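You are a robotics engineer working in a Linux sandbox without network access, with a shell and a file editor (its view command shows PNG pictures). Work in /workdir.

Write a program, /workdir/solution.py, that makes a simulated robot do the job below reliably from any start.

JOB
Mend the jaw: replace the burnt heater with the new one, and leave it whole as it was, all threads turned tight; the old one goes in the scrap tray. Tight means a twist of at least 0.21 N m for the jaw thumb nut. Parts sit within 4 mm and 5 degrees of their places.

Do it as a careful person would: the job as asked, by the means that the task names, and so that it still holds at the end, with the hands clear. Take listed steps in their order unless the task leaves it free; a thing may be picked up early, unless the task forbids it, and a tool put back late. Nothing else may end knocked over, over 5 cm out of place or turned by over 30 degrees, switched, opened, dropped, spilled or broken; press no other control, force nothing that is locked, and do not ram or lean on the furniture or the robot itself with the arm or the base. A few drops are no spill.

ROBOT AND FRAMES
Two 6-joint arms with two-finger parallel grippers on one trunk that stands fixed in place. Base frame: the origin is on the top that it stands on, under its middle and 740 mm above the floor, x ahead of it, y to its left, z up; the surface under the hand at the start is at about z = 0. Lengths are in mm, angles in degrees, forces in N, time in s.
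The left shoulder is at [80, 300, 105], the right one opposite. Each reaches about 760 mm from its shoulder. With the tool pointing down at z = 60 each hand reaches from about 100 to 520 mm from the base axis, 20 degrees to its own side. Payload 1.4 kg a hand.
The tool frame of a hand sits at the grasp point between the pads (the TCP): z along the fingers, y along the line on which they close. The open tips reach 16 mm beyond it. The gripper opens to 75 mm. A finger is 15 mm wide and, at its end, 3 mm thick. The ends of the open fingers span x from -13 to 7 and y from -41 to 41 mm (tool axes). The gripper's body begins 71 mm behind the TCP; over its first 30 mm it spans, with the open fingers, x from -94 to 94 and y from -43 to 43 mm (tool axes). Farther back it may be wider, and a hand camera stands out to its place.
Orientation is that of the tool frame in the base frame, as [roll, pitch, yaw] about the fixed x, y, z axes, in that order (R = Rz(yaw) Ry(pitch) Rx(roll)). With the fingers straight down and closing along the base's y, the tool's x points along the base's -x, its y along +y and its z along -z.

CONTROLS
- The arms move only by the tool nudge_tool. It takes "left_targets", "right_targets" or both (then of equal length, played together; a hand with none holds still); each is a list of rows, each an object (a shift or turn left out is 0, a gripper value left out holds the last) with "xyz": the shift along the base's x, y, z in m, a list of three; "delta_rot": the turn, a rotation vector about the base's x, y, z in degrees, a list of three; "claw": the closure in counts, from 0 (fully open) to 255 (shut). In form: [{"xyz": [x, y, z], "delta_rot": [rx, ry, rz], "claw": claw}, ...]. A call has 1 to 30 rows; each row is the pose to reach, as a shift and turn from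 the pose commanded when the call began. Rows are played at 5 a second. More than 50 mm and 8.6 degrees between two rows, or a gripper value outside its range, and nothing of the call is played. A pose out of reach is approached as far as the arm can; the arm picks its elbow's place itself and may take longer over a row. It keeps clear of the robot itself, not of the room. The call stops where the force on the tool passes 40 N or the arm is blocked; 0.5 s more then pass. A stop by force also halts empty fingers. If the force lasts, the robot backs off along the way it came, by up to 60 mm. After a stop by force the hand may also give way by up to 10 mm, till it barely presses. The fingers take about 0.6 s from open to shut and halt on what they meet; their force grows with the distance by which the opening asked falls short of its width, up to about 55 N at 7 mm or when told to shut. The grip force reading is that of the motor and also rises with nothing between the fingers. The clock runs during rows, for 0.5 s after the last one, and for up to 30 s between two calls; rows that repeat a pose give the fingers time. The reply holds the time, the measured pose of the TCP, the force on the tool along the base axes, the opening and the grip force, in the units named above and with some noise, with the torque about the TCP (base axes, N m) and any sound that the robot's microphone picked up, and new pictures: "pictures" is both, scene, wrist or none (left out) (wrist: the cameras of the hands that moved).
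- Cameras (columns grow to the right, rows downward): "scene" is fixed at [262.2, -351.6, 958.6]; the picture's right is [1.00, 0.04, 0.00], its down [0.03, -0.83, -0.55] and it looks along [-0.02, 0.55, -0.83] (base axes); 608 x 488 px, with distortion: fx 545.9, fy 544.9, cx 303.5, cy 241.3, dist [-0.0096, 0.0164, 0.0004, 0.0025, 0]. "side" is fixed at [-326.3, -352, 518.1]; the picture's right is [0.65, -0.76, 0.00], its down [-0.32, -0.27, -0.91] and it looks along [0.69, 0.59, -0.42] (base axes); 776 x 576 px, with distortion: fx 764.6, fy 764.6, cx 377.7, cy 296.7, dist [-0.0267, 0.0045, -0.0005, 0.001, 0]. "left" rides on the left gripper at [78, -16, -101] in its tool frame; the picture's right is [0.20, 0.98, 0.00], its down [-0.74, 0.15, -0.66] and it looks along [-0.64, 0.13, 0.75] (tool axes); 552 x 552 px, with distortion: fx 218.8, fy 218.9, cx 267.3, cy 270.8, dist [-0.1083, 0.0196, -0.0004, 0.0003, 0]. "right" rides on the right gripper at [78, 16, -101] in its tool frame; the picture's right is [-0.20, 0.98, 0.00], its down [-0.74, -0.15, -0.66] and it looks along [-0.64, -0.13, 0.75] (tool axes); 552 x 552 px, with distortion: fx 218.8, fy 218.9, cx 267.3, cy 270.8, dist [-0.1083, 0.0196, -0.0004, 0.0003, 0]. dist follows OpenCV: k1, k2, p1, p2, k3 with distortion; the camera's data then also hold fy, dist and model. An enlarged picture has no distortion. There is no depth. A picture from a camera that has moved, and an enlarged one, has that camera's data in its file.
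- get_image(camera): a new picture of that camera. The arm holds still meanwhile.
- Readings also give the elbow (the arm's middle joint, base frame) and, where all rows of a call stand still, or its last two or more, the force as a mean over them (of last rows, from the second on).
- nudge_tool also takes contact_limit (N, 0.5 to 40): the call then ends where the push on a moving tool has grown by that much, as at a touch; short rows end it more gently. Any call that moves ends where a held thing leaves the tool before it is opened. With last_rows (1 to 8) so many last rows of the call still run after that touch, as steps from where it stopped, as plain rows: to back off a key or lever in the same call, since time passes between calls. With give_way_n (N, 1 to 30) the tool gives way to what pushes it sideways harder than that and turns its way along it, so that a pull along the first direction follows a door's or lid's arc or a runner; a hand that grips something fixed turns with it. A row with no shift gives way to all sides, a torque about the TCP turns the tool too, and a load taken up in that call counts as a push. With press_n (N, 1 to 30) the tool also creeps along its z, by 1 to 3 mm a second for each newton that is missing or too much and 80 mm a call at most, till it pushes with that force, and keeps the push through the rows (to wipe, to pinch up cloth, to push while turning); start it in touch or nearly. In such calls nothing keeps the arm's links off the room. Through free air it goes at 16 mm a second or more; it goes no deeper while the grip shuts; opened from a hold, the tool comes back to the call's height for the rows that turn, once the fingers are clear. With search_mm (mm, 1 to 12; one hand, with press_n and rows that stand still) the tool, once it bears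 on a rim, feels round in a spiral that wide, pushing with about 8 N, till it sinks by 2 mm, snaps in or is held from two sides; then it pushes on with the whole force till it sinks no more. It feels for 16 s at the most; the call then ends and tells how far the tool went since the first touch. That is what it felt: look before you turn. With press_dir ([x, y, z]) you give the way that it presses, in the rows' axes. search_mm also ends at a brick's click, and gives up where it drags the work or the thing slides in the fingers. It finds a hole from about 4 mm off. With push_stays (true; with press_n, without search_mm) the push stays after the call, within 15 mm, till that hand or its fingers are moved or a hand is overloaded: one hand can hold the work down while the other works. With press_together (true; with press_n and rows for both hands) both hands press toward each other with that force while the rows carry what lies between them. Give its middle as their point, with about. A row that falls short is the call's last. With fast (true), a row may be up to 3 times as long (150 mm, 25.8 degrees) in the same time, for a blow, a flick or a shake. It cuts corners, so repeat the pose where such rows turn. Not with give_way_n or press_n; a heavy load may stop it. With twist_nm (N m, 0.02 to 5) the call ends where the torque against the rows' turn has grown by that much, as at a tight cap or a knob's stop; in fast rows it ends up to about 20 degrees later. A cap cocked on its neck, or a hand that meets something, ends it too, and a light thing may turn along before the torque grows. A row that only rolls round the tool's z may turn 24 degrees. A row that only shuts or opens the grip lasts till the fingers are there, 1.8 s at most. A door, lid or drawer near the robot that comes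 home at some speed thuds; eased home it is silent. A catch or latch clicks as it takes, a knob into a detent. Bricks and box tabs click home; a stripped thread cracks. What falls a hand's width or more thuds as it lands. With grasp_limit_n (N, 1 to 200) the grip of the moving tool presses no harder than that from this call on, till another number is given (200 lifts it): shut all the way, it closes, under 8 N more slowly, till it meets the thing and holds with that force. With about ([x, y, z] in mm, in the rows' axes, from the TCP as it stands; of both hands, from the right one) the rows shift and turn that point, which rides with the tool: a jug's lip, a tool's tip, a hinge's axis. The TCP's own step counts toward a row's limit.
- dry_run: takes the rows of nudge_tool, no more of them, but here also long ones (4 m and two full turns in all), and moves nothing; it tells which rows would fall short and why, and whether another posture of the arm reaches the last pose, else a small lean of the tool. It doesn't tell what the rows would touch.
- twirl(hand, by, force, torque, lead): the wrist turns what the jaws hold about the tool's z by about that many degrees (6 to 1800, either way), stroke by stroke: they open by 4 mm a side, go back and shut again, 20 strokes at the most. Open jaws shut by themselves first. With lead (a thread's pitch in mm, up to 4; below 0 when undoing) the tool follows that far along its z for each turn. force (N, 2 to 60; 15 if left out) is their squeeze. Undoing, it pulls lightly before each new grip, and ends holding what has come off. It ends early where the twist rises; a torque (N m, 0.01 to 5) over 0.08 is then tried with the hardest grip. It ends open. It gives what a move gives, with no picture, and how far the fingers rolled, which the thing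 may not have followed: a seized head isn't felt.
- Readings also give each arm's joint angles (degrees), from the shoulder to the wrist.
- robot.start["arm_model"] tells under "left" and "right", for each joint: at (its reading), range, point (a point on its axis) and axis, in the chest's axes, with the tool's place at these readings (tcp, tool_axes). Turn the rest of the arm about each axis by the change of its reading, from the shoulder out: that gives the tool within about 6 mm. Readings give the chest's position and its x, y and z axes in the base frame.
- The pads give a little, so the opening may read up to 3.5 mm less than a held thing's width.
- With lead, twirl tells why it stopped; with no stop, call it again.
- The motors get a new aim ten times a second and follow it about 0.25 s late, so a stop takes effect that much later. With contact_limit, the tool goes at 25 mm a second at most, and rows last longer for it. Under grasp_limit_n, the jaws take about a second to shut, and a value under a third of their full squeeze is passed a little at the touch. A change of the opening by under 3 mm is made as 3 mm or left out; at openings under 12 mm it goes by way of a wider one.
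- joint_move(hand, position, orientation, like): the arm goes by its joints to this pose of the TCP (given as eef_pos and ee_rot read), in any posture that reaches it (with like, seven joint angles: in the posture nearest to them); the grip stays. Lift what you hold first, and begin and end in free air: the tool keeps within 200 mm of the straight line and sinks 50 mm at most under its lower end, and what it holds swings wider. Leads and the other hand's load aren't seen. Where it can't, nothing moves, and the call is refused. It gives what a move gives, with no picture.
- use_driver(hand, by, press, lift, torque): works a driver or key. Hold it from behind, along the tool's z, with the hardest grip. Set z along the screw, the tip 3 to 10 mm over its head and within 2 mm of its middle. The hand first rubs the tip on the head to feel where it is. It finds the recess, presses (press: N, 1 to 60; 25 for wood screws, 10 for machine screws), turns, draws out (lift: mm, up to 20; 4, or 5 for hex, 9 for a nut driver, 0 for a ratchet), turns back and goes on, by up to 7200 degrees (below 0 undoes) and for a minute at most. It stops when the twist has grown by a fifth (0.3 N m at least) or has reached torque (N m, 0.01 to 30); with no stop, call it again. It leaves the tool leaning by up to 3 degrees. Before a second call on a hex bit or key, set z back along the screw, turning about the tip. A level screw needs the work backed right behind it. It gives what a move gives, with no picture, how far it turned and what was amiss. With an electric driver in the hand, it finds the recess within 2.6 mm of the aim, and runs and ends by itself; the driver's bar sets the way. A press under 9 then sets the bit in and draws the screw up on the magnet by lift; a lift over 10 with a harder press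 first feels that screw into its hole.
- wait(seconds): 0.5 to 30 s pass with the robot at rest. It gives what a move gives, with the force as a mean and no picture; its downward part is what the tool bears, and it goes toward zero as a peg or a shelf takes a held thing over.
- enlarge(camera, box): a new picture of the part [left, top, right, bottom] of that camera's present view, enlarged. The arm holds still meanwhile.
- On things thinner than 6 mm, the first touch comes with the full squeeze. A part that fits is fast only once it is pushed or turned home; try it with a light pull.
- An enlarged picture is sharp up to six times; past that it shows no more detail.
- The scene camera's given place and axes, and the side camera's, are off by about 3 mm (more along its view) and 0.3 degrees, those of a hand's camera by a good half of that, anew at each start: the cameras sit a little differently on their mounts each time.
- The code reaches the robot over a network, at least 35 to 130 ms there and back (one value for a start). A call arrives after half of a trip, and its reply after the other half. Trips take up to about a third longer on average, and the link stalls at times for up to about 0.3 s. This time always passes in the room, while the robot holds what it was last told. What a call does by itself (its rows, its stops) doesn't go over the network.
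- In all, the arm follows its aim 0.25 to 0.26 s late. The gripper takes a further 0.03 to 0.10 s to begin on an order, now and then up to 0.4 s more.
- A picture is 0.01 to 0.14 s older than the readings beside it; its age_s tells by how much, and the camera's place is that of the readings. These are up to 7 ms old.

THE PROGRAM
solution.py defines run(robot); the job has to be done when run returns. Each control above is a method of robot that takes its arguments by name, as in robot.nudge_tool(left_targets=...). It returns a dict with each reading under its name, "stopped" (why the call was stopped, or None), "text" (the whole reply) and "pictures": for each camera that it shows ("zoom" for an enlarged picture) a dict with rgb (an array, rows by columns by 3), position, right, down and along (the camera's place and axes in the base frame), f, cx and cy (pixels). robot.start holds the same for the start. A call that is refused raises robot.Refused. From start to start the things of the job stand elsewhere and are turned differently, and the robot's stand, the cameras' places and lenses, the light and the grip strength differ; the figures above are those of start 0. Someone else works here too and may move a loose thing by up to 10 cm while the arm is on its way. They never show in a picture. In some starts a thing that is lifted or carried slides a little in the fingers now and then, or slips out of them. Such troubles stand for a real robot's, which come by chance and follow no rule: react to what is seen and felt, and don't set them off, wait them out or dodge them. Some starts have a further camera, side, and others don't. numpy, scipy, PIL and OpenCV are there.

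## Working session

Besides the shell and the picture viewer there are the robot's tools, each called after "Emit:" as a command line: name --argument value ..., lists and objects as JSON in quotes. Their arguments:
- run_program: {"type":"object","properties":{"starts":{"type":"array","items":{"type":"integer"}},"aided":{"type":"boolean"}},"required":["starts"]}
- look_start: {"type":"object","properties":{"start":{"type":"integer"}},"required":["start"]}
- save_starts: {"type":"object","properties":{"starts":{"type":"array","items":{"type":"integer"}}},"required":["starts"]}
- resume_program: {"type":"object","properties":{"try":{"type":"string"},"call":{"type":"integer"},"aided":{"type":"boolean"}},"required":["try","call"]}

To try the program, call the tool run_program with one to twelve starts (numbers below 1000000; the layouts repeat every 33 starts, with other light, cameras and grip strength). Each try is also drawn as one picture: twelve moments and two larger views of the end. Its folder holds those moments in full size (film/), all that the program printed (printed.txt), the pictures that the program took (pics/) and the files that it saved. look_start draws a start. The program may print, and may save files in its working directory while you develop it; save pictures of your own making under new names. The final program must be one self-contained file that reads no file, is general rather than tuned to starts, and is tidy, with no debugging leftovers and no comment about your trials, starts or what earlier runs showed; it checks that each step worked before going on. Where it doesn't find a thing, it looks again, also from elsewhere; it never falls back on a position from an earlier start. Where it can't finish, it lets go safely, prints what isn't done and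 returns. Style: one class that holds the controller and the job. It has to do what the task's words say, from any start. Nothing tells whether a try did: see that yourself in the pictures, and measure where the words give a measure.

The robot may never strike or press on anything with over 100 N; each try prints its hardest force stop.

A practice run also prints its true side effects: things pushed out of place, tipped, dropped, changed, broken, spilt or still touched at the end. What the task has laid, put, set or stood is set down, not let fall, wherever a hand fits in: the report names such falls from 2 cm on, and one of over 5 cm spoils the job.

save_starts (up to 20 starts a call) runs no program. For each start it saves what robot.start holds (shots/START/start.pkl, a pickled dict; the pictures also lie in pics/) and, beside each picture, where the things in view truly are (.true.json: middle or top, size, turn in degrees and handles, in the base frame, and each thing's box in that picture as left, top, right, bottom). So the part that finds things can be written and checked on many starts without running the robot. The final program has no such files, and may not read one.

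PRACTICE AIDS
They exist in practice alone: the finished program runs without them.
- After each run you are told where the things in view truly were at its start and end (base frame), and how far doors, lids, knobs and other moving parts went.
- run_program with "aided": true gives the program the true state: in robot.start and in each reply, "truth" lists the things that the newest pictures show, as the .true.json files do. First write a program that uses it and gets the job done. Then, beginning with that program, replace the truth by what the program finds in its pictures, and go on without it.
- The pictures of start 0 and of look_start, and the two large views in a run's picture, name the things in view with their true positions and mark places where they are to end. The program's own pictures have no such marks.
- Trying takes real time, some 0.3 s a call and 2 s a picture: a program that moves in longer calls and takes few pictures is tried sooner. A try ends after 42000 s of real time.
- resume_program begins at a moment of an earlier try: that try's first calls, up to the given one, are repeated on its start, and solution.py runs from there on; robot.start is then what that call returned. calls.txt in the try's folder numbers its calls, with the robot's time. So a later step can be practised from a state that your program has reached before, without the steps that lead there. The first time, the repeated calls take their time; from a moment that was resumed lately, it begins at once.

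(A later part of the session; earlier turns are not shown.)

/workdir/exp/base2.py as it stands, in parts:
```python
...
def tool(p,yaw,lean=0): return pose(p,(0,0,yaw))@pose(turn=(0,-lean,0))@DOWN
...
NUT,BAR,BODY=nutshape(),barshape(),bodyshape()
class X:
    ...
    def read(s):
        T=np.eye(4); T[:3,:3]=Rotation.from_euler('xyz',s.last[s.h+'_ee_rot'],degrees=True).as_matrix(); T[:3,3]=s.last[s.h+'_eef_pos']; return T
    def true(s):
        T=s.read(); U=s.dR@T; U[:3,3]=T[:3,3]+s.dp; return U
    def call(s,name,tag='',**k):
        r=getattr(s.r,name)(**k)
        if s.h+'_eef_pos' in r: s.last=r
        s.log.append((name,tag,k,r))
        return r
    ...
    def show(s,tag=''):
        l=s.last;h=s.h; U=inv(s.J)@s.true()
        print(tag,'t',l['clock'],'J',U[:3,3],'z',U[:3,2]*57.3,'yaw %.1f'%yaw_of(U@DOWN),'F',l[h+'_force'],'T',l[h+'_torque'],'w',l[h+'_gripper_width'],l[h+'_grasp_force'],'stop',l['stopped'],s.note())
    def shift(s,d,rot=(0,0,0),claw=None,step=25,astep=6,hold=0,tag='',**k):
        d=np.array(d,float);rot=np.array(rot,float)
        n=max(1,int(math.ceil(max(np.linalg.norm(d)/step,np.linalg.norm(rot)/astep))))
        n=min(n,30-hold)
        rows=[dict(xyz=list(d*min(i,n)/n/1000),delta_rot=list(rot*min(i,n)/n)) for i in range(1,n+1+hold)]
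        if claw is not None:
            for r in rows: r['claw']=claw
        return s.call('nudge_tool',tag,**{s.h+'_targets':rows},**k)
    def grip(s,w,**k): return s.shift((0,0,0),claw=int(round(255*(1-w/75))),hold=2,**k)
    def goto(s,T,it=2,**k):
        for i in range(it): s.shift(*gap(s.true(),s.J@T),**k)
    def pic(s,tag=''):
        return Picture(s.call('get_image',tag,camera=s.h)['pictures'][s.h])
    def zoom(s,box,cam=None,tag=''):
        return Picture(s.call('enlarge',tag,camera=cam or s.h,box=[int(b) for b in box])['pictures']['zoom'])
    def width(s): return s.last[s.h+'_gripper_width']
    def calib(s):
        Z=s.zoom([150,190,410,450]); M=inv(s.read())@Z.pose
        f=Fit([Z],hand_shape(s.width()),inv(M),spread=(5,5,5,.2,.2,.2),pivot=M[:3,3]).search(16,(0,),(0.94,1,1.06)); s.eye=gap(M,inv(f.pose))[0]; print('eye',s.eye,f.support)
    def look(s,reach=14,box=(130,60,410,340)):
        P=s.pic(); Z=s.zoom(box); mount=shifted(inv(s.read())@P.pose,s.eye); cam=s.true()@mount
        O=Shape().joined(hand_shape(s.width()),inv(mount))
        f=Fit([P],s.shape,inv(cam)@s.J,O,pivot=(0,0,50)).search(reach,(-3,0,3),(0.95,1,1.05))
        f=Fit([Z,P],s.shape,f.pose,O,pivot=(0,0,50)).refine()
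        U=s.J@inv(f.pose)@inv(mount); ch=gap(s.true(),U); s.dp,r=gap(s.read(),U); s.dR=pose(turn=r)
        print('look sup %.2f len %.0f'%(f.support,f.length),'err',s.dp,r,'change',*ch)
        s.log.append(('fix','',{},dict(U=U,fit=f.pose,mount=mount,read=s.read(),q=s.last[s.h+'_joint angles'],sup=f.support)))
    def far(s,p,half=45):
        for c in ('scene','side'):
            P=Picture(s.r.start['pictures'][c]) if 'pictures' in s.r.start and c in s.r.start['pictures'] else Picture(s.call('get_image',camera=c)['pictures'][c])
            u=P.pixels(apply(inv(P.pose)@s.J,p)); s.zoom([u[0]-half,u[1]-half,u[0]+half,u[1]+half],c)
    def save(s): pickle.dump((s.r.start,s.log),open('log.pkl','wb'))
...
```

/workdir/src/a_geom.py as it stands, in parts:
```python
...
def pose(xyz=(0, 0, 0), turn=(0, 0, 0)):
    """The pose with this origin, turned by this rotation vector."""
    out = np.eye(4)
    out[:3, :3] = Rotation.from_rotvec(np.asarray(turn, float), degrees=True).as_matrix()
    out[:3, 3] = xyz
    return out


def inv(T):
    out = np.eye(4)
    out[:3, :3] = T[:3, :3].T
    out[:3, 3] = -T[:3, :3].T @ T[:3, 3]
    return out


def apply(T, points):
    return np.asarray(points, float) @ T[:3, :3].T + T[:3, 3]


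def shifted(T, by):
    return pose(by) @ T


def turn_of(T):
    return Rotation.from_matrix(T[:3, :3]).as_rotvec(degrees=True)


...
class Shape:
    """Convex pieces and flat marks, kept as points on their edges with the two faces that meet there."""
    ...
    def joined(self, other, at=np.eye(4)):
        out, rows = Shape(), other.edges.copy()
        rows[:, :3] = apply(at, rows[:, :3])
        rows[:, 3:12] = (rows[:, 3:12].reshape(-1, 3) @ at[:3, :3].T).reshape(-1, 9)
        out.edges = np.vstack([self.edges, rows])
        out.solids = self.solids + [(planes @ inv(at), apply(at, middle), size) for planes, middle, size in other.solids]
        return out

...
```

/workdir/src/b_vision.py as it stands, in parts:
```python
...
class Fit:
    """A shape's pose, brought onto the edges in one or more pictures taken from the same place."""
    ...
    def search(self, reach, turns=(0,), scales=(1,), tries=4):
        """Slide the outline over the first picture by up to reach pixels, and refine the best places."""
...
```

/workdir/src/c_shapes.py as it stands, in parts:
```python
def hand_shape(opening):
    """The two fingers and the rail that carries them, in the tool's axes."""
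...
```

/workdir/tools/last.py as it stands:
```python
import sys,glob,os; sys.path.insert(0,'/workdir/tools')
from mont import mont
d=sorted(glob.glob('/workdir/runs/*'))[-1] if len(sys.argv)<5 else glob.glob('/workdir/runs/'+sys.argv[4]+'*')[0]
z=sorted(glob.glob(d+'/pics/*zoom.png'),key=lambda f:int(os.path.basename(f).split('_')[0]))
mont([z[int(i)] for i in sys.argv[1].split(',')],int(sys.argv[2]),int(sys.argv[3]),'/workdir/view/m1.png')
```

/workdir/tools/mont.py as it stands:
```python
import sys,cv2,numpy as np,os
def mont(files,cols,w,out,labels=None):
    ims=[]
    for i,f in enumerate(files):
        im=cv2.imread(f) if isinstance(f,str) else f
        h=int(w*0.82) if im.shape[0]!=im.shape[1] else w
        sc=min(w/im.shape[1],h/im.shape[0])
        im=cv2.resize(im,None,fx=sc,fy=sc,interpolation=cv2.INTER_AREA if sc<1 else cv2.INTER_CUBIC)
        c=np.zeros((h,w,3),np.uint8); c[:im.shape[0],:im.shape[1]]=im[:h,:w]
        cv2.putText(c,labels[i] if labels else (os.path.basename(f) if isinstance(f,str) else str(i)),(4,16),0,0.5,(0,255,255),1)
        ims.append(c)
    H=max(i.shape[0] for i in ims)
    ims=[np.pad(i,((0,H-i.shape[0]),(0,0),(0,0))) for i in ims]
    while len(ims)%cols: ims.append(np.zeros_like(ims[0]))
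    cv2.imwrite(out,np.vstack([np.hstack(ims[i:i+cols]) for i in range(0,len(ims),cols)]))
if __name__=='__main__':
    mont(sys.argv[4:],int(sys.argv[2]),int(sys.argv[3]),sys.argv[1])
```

Emit:
resume_program --try "runs/007_start1" --call 37 --aided true

```text
start 1: the program ran to its end; ended at 331 s after 27 calls; force stops 0; side effects: jaw nut is still touched; picture: runs/008_start1/film.png
truly, at the start (base frame, mm): new heater middle [520.0, -323.0, 26.0], turned 45.0 degrees; clamp bar middle [357.0, -138.0, 65.0], turned -45.0 degrees; jaw thumb nut middle [311.0, -120.0, 79.0], turned -45.0 degrees; jaw thumb nut middle [403.0, -156.0, 79.0], turned -45.0 degrees; burnt heater middle [375.0, -156.0, 50.0], turned 56.0 degrees; scrap tray top [159.0, 46.0, 4.0], turned -43.0 degrees; leaflet middle [494.0, 4.0, 133.0], turned -46.0 degrees; scrap tray middle [159.0, 46.0, 18.0], turned -43.0 degrees
truly, at the end (base frame, mm): new heater middle [520.0, -323.0, 26.0], turned 45.0 degrees; clamp bar middle [357.0, -138.0, 65.0], turned -45.0 degrees; jaw thumb nut middle [311.0, -120.0, 79.0], turned -45.0 degrees; jaw thumb nut middle [404.0, -155.0, 114.0], turned -122.0 degrees; burnt heater middle [375.0, -156.0, 50.0], turned 56.0 degrees; scrap tray top [159.0, 46.0, 4.0], turned -43.0 degrees; leaflet middle [494.0, 4.0, 133.0], turned -46.0 degrees; scrap tray middle [159.0, 46.0, 18.0], turned -43.0 degrees
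look sup 0.66 len 1264 err [-0.32 -5.52 -2.02] [1.07 3.51 0.53] change [-0.32 -5.52 -2.02] [1.07 3.51 0.53]
look sup 0.77 len 979 err [ 0.26 -6.48 -1.91] [0.96 3.37 0.58] change [ 0.57 -0.95  0.11] [-0.11 -0.14  0.05]
at t 322.4 J [44.78 18.94 99.29] z [  0.06  -0.3  -57.3 ] yaw 45.1 F [1.9, 0.1, 1.0] T [-0.03, -0.01, 0.01] w 44.8 0.0 stop None []
shut t 324.7 J [45.42 20.14 99.59] z [  0.28  -0.11 -57.3 ] yaw 44.8 F [-1.0, 0.1, -0.1] T [-0.04, 0.02, 0.02] w 27.4 17.9 stop None []
up t 325.9 J [ 45.56  20.14 102.39] z [  0.29   0.03 -57.3 ] yaw 44.6 F [-1.8, -0.1, -1.2] T [0.01, 0.05, 0.02] w 27.4 17.5 stop None []
up t 327.0 J [ 45.77  20.63 104.89] z [  0.28   0.03 -57.3 ] yaw 44.7 F [-1.1, -0.7, -0.9] T [0.0, 0.0, -0.02] w 27.4 18.1 stop None []
up t 328.1 J [ 45.63  21.06 108.59] z [  0.35   0.1  -57.3 ] yaw 44.7 F [-1.2, -0.4, -0.9] T [0.0, 0.0, 0.02] w 27.4 17.7 stop None []
up t 329.3 J [ 45.49  20.63 111.29] z [  0.35   0.1  -57.3 ] yaw 44.7 F [-1.6, -1.8, -1.5] T [0.0, -0.02, -0.02] w 27.4 17.7 stop None []
look sup 0.77 len 659 err [ 0.1  -6.54 -1.69] [0.94 3.16 0.43] change [-0.15 -0.06  0.22] [-0.02 -0.21 -0.15]
 t 330.7 J [ 45.35  20.27 126.81] z [  0.58   0.31 -57.3 ] yaw 44.6 F [-2.0, -1.0, -1.1] T [0.01, 0.0, 0.04] w 27.4 17.6 stop None []
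look sup 0.80 len 654 err [ 0.11 -6.22 -1.7 ] [0.94 3.16 0.47] change [ 0.01  0.32 -0.01] [-0.    0.    0.04]
```

```bash
cd /workdir; ls runs; python3 tools/last.py 2,4,5,7 4 490
```

```text
002_start1
004_start0
005_start1
006_start1
007_start1
008_start1
```

View /workdir/view/m1.png

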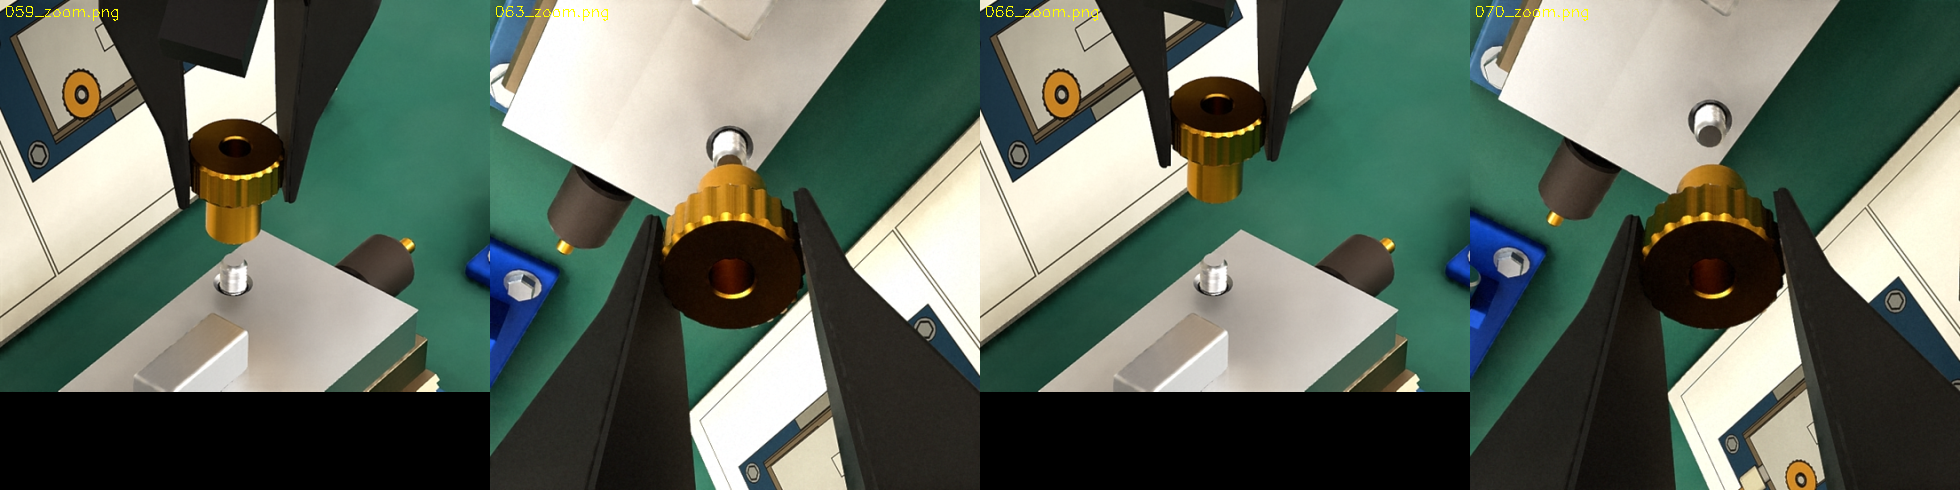

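```bash
cd /workdir; cat >> exp/base2.py <<'E'
def part(x,shape,guess,others=Shape(),box=(190,150,360,320),spread=(5,5,5,2,2,.01),pivot=(0,0,24),reach=14):
    Z=x.zoom(box); mount=shifted(inv(x.read())@Z.pose,x.eye); cam=inv(x.J)@x.true()@mount
    O=Shape().joined(hand_shape(x.width()),inv(mount)).joined(others,inv(cam))
    f=Fit([Z],shape,inv(cam)@guess,O,spread,pivot).search(reach)
    T=cam@f.pose; H=mount@f.pose
    print('  part sup %.2f'%f.support,'J',T[:3,3],turn_of(T),'in hand',apply(H,pivot),f.error[:3]); return T,H
def roll(x,ang,dz=0,rate=23):
    n=int(math.ceil(abs(ang)/rate)); ax=x.read()[:3,2]*-1
    return [dict(xyz=[0,0,dz*i/n/1000],delta_rot=list(ax*ang*i/n)) for i in range(1,n+1)]
def rows(x,r,**k): return x.call('nudge_tool',**{x.h+'_targets':r},**k)
def claw(w): return int(round(255*(1-w/75)))
E
cat > exp/e5.py <<'E'
def run(robot):
    try: job(robot)
    finally: x.save()
def job(robot):
    global x
    x=X(robot,'right',pose((357,-138,0),(0,0,-45)))
    x.calib()
    x.goto(tool((30,10,130),45)); x.look(30); x.grip(42)
    for k,(nx,ny,y0) in enumerate(((45,20,65),(-45,-20,78))):
        x.shape=BODY.joined(BAR)
        x.goto(tool((nx,ny,122),y0-90)); x.look()
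        z=64
        for i in range(20):
            x.goto(tool((nx,ny,z+28),y0-90),it=1)
            if i==0: x.look(); x.goto(tool((nx,ny,z+28),y0-90),it=1)
            x.show('at'); x.shift((0,0,0),claw=255,grasp_limit_n=25); x.show('shut')
            try: rows(x,roll(x,180,0.6))
            except robot.Refused as e: print('refused',e); rows(x,roll(x,180))
            x.show('turned')
            if i==0: x.look()
            T,H=part(x,NUT,pose((nx,ny,z+0.6)),x.shape); z=T[2,3]
            if z>68:
                x.shift((0,0,4),step=1); x.show('pull'); T,H=part(x,NUT,pose((nx,ny,z+2)),x.shape)
                if T[2,3]>z+2: print('off after',i+1); break
                x.shift((0,0,-4),step=2)
            r=[dict(claw=claw(40))]+roll(x,-180); rows(x,r)
        x.shift((0,0,20)); x.goto(tool((nx,ny,125),y0),it=1)
        x.goto(tool((60-70*k,-115,115),y0),it=1); x.goto(tool((60-70*k,-115,42),y0)); x.show('over')
        x.shift((0,0,-20),step=1.5,contact_limit=5); x.show('down')
        x.grip(45); x.shift((0,0,30)); part(x,NUT,pose((60-70*k,-115,0)),box=(170,110,370,310)); x.shift((0,0,60))
    x.goto(tool((0,0,125),0)); x.look(); x.grip(35)
    x.goto(tool((0,0,81),0)); x.look(); x.goto(tool((0,0,80),0)); x.show('at bar')
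    x.grip(0,grasp_limit_n=40); x.show('shut'); x.shift((0,0,40),step=3); x.show('lifted'); x.shape=BODY; x.look(box=(100,0,440,340)); x.far((0,0,70),55)
    x.goto(tool((150,-130,120),0),it=1); x.goto(tool((150,-130,42),0)); x.shift((0,0,-20),step=1.5,contact_limit=5); x.show('down')
    x.grip(45); x.shift((0,0,40)); x.pic(); x.zoom((120,20,420,320)); x.shift((0,0,40))
    for p,yaw in (((0,0,120),0),((0,0,95),45),((0,0,95),90),((20,0,100),150),((5,0,80),0)):
        x.goto(tool(p,yaw)); x.look(box=(100,10,430,340))
    x.far((0,0,50),45)
E
./mk e5
```

```text
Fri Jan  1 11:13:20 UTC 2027
```

Emit:
run_program --starts '[1]' --aided true

```text
start 1: the program ran to its end; ended at 377 s after 321 calls; force stops 0; side effects: none; picture: runs/009_start1/film.png
truly, at the start (base frame, mm): new heater middle [520.0, -323.0, 26.0], turned 45.0 degrees; clamp bar middle [357.0, -138.0, 65.0], turned -45.0 degrees; jaw thumb nut middle [311.0, -120.0, 79.0], turned -45.0 degrees; jaw thumb nut middle [403.0, -156.0, 79.0], turned -45.0 degrees; burnt heater middle [375.0, -156.0, 50.0], turned 56.0 degrees; scrap tray top [159.0, 46.0, 4.0], turned -43.0 degrees; leaflet middle [494.0, 4.0, 133.0], turned -46.0 degrees; scrap tray middle [159.0, 46.0, 18.0], turned -43.0 degrees
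truly, at the end (base frame, mm): new heater middle [520.0, -323.0, 26.0], turned 45.0 degrees; clamp bar middle [382.0, -317.0, 15.0], turned -45.0 degrees; jaw thumb nut middle [271.0, -205.0, 15.0], turned 34.0 degrees; jaw thumb nut middle [322.0, -256.0, 15.0], turned 33.0 degrees; burnt heater middle [375.0, -156.0, 50.0], turned 56.0 degrees; scrap tray top [159.0, 46.0, 4.0], turned -43.0 degrees; leaflet middle [494.0, 4.0, 133.0], turned -46.0 degrees; scrap tray middle [159.0, 46.0, 18.0], turned -43.0 degrees
0.1  0.32]
off after 17
over t 323.7 J [  -9.78 -115.02   41.77] z [ -0.07   0.07 -57.3 ] yaw 78.0 F [0.0, -0.4, -0.6] T [-0.01, 0.0, -0.03] w 27.4 23.6 stop None []
down t 327.1 J [ -10.06 -113.61   25.27] z [ -0.1   -0.03 -57.3 ] yaw 78.1 F [-0.5, -1.2, -0.2] T [0.0, -0.02, 0.03] w 27.4 23.8 stop stopped in row 14 (right hand): the force on the tool changed by as much as was asked; the commanded pose now lies on the row's line, as far along as the tool got ["stopped in row 14 (right hand): the force on the tool changed by as much as was asked; the commanded pose now lies on the row's line, as far along as the tool got"]
  part sup 0.68 J [ -10.62 -112.02   -2.97] [-0.49 -0.63 -0.  ] in hand [-2.09  0.48 32.84] [0.13 0.29 0.54]
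look sup 0.86 len 1069 err [-0.75 -5.14 -2.6 ] [0.52 3.65 0.77] change [-1.1   3.89  3.23] [ 1.02  0.11 -0.12]
look sup 0.84 len 972 err [-0.13 -6.27 -2.31] [0.58 3.68 0.54] change [ 0.62 -1.14  0.29] [ 0.05  0.04 -0.24]
at bar t 340.3 J [ 0.03  0.35 80.59] z [ -0.01   0.1  -57.3 ] yaw 0.2 F [0.5, -0.1, -0.8] T [0.03, 0.01, 0.03] w 35.5 0.0 stop None []
shut t 342.2 J [ 0.24  0.71 81.29] z [  0.09   0.29 -57.3 ] yaw 0.1 F [0.1, -0.7, 0.0] T [-0.05, 0.04, -0.03] w 13.7 38.5 stop None []
lifted t 345.6 J [  1.3    1.34 119.19] z [  0.39  -0.   -57.3 ] yaw 0.2 F [-0.9, -0.9, -3.3] T [0.01, 0.02, 0.01] w 13.7 38.1 stop None []
look sup 0.51 len 811 err [-11.36 -17.56  -4.85] [ 6.01 -1.72  0.45] change [-11.23 -11.29  -2.54] [ 5.45 -5.37 -0.29]
down t 352.9 J [ 148.64 -129.49   30.25] z [ -0.01  -0.12 -57.3 ] yaw 0.4 F [0.4, 0.7, -0.4] T [-0.06, -0.22, -0.01] w 13.7 38.2 stop stopped in row 10 (right hand): the force on the tool changed by as much as was asked; the commanded pose now lies on the row's line, as far along as the tool got ["stopped in row 10 (right hand): the force on the tool changed by as much as was asked; the commanded pose now lies on the row's line, as far along as the tool got"]
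look sup 0.78 len 766 err [ 1.6  -6.29 -1.68] [0.51 3.71 0.3 ] change [12.97 11.27  3.18] [-5.51  5.41  0.04]
look sup 0.81 len 947 err [ 0.93 -7.47 -2.22] [0.51 3.52 0.58] change [-0.67 -1.18 -0.54] [ 0.01 -0.18  0.29]
look sup 0.75 len 971 err [ 1.24 -7.89 -2.77] [0.13 3.78 0.54] change [ 0.31 -0.42 -0.55] [-0.38  0.25 -0.03]
look sup 0.77 len 972 err [ 0.05 -7.9  -6.  ] [0.29 3.57 0.53] change [-1.19 -0.01 -3.23] [ 0.15 -0.21 -0.01]
look sup 0.76 len 897 err [ 0.07 -6.9  -2.62] [0.66 3.73 0.54] change [0.02 1.   3.38] [ 0.38  0.16 -0.  ]
```

```bash
cd /workdir; f=runs/009_start1/printed.txt; sed -n 1,14p $f | cut -c1-170; grep -n -E "part|pull|off" $f | head -42 | cut -c1-130; python3 tools/last.py -11,-10,-8,-7,-6,-5,-4,-3,-2 3 620
```

```text
eye [-4.24 -2.42  3.92] 0.9480923161949686
look sup 0.77 len 1523 err [ 0.35 -5.12 -0.64] [1.12 3.16 0.52] change [ 0.35 -5.12 -0.64] [1.12 3.16 0.52]
look sup 0.65 len 1218 err [-1.36 -4.15 -2.76] [1.13 3.46 0.82] change [-1.71  0.97 -2.12] [0.01 0.29 0.3 ]
look sup 0.66 len 1265 err [-1.13 -4.44 -2.34] [1.25 3.39 0.79] change [ 0.24 -0.29  0.41] [ 0.12 -0.06 -0.03]
at t 10.7 J [45.06 19.82 90.66] z [ -0.05  -0.07 -57.3 ] yaw -25.1 F [-0.1, 0.9, 1.0] T [0.01, 0.02, 0.01] w 42.2 0.0 stop None []
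shut t 12.3 J [44.98 20.74 91.86] z [ -0.14   0.2  -57.3 ] yaw -25.1 F [0.6, 0.1, 3.6] T [-0.04, 0.12, -0.04] w 27.4 22.6 stop None []
turned t 14.4 J [44.35 20.39 95.16] z [  0.19   0.56 -57.3 ] yaw 154.0 F [-0.5, 2.6, 9.7] T [0.07, 0.01, -0.06] w 27.4 23.1 stop None []
look sup 0.70 len 1164 err [-1.18 -5.99 -5.43] [0.7  3.61 0.75] change [-0.05 -1.54 -3.08] [-0.55  0.21 -0.03]
  part sup 0.54 J [44.97 19.59 64.67] [-0.25 -0.11  0.  ] in hand [-0.64 -0.17  3.4 ] [0.18 0.14 0.31]
at t 18.5 J [46.11 21.24 93.97] z [  0.35   0.43 -57.3 ] yaw -25.1 F [-1.1, -0.5, -0.2] T [-0.02, -0.02, 0.04] w 40.3 0.2 stop None []
shut t 20.1 J [45.26 20.11 94.07] z [  0.14  -0.04 -57.3 ] yaw -25.3 F [1.2, 0.2, 2.4] T [-0.04, 0.17, 0.0] w 27.4 22.7 stop None []
turned t 22.2 J [45.83 19.12 97.27] z [  0.04  -0.8  -57.29] yaw 153.9 F [-1.2, 2.2, 8.7] T [0.01, 0.0, -0.07] w 27.4 22.6 stop None []
  part sup 0.55 J [44.34 20.32 64.72] [-0.19 -0.23 -0.  ] in hand [-2.04 -0.56  8.54] [0.2  0.14 0.34]
at t 25.4 J [44.91 20.32 92.47] z [  0.28  -0.21 -57.3 ] yaw -25.2 F [1.4, 0.8, 1.2] T [0.01, 0.0, 0.01] w 40.3 0.0 stop None []
9:  part sup 0.54 J [44.97 19.59 64.67] [-0.25 -0.11  0.  ] in hand [-0.64 -0.17  3.4 ] [0.18 0.14 0.31]
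13:  part sup 0.55 J [44.34 20.32 64.72] [-0.19 -0.23 -0.  ] in hand [-2.04 -0.56  8.54] [0.2  0.14 0.34]
17:  part sup 0.57 J [43.76 20.58 66.18] [-0.01  0.13  0.  ] in hand [-2.26 -0.6   6.77] [0.2  0.13 0.34]
21:  part sup 0.57 J [43.68 20.35 66.15] [-0.12  0.11  0.  ] in hand [-2.4  -0.55  8.81] [0.19 0.14 0.34]
25:  part sup 0.58 J [44.41 19.97 67.2 ] [-0.22  0.09 -0.  ] in hand [-1.85 -0.41  7.87] [0.18 0.14 0.33]
29:  part sup 0.61 J [43.37 20.47 67.74] [-0.24 -0.    0.  ] in hand [-2.42 -0.24  7.61] [0.18 0.13 0.32]
33:  part sup 0.56 J [42.77 20.7  68.53] [-0.03  0.12  0.  ] in hand [-3.27 -0.38  7.5 ] [0.19 0.14 0.34]
34:pull t 59.3 J [ 45.54  18.55 100.97] z [  0.84   0.15 -57.29] yaw 153.9 F [-0.3, -0.8, -3.2] T [-0.02, -0.08, -0.02] w 27.4 23.
35:  part sup 0.58 J [42.83 20.56 68.99] [-0.12 -0.23  0.  ] in hand [-3.53 -0.54  7.94] [0.2  0.14 0.34]
39:  part sup 0.58 J [43.69 20.37 68.83] [-0.06 -0.01  0.  ] in hand [-2.75 -0.42  7.9 ] [0.19 0.13 0.33]
40:pull t 68.8 J [ 45.62  18.9  101.47] z [  0.57  -0.59 -57.29] yaw 154.2 F [-2.2, -2.0, -4.5] T [0.11, -0.17, 0.05] w 27.4 23.3 
41:  part sup 0.60 J [43.57 20.3  69.57] [-0.17 -0.16  0.  ] in hand [-2.65 -0.44  7.87] [0.19 0.13 0.33]
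45:  part sup 0.58 J [43.18 20.7  69.35] [-0.12 -0.22  0.  ] in hand [-3.14 -0.64  7.99] [0.19 0.14 0.34]
46:pull t 78.4 J [ 45.69  18.83 101.87] z [  0.49  -0.58 -57.29] yaw 153.7 F [-2.1, -3.0, -1.8] T [0.01, -0.19, 0.01] w 27.4 23.8 
47:  part sup 0.57 J [43.36 20.78 69.82] [ 0.14 -0.11 -0.  ] in hand [-3.06 -0.69  8.01] [0.19 0.14 0.34]
51:  part sup 0.59 J [43.78 20.07 69.65] [ 0.13  0.02 -0.  ] in hand [-2.01 -0.11  7.79] [0.18 0.13 0.32]
52:pull t 87.8 J [ 45.9   18.9  101.87] z [  0.45  -1.11 -57.29] yaw 153.9 F [-2.0, -0.9, -1.4] T [0.02, -0.23, -0.01] w 27.4 23.4
53:  part sup 0.60 J [44.12 19.9  70.15] [ 0.1  -0.12  0.  ] in hand [-2.18 -0.16  7.69] [0.18 0.13 0.32]
57:  part sup 0.58 J [43.81 20.32 70.64] [-0.15 -0.18  0.  ] in hand [-2.18 -0.34  7.41] [0.19 0.13 0.33]
58:pull t 97.2 J [ 45.83  18.98 102.37] z [  0.44  -0.64 -57.29] yaw 154.2 F [-2.8, -1.3, -2.5] T [0.11, -0.22, 0.0] w 27.4 23.6 s
59:  part sup 0.60 J [44.12 19.95 71.07] [-0.26 -0.16  0.  ] in hand [-2.16 -0.26  7.28] [0.18 0.13 0.32]
63:  part sup 0.57 J [44.4  19.87 71.21] [-0.2  -0.25 -0.  ] in hand [-2.03 -0.31  7.25] [0.19 0.14 0.33]
64:pull t 106.7 J [ 45.9   18.76 103.17] z [  0.08  -0.47 -57.3 ] yaw 154.2 F [-2.7, -1.6, -5.3] T [0.08, -0.23, 0.01] w 27.4 23.5
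65:  part sup 0.55 J [44.29 20.07 71.95] [-0.29 -0.17  0.  ] in hand [-2.17 -0.6   7.21] [0.2  0.14 0.34]
69:  part sup 0.57 J [43.73 20.43 71.8 ] [-0.2  -0.44  0.  ] in hand [-2.77 -0.28  6.77] [0.2  0.14 0.33]
70:pull t 116.1 J [ 46.04  18.9  104.27] z [  0.11   0.07 -57.3 ] yaw 154.2 F [-1.3, -0.3, -0.8] T [0.01, -0.01, -0.01] w 27.4 23.
71:  part sup 0.55 J [43.37 20.91 71.36] [-1.01 -2.47 -0.  ] in hand [-4.41 -0.56  8.93] [0.21 0.15 0.33]
75:  part sup 0.58 J [44.27 20.21 71.28] [-0.18 -0.3   0.  ] in hand [-1.73 -0.3   9.2 ] [0.19 0.13 0.32]
76:pull t 125.3 J [ 45.4   19.68 104.97] z [ -0.24  -0.43 -57.3 ] yaw 154.2 F [-1.6, -1.1, -1.2] T [-0.04, -0.01, 0.0] w 27.4 23.4
77:  part sup 0.57 J [43.92 20.54 71.99] [ 0.13  0.17 -0.  ] in hand [-1.62 -0.19  8.99] [0.18 0.14 0.33]
81:  part sup 0.56 J [43.41 20.49 71.66] [ 0.06 -0.13 -0.  ] in hand [-2.69 -0.04  7.2 ] [0.18 0.14 0.32]
82:pull t 135.1 J [ 45.62  19.47 103.97] z [ -0.05  -0.75 -57.3 ] yaw 154.0 F [-1.2, -1.3, -1.3] T [-0.06, 0.03, -0.06] w 27.4 23.
83:  part sup 0.57 J [43.37 20.81 72.55] [0.23 0.22 0.  ] in hand [-2.52 -0.27  7.41] [0.18 0.13 0.32]
87:  part sup 0.58 J [43.7  20.62 71.95] [-1.45 -0.9   0.  ] in hand [-3.58 -0.35  8.52] [0.2  0.14 0.33]
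88:pull t 144.3 J [ 45.26  19.54 104.97] z [  0.02  -0.32 -57.3 ] yaw 154.4 F [-1.9, -0.8, -1.7] T [-0.04, -0.04, -0.05] w 27.4 24
89:  part sup 0.56 J [42.97 20.52 72.88] [-1.55 -0.84  0.  ] in hand [-3.11 -0.36  8.09] [0.2  0.15 0.33]
93:  part sup 0.57 J [44.08 20.87 69.3 ] [-1.1  -2.66  0.  ] in hand [-3.3  -0.74 11.19] [0.21 0.16 0.34]
94:pull t 153.9 J [ 45.26  19.82 106.87] z [  0.34  -0.37 -57.3 ] yaw 154.2 F [0.9, 0.2, 0.8] T [0.0, -0.02, 0.0] w 27.4 23.0 stop
95:  part sup 0.58 J [44.02 20.91 73.25] [-0.22 -0.23  0.  ] in hand [-1.79 -0.52  9.6 ] [0.19 0.14 0.34]
96:off after 17
99:  part sup 0.69 J [  61.3  -113.37   -3.02] [-0.59 -0.11 -0.  ] in hand [-0.74 -1.56 37.49] [0.19 0.26 0.58]
106:  part sup 0.57 J [-44.96 -19.82  64.42] [-0.16 -0.09  0.  ] in hand [-1.91 -0.31  4.35] [0.21 0.09 0.31]
```

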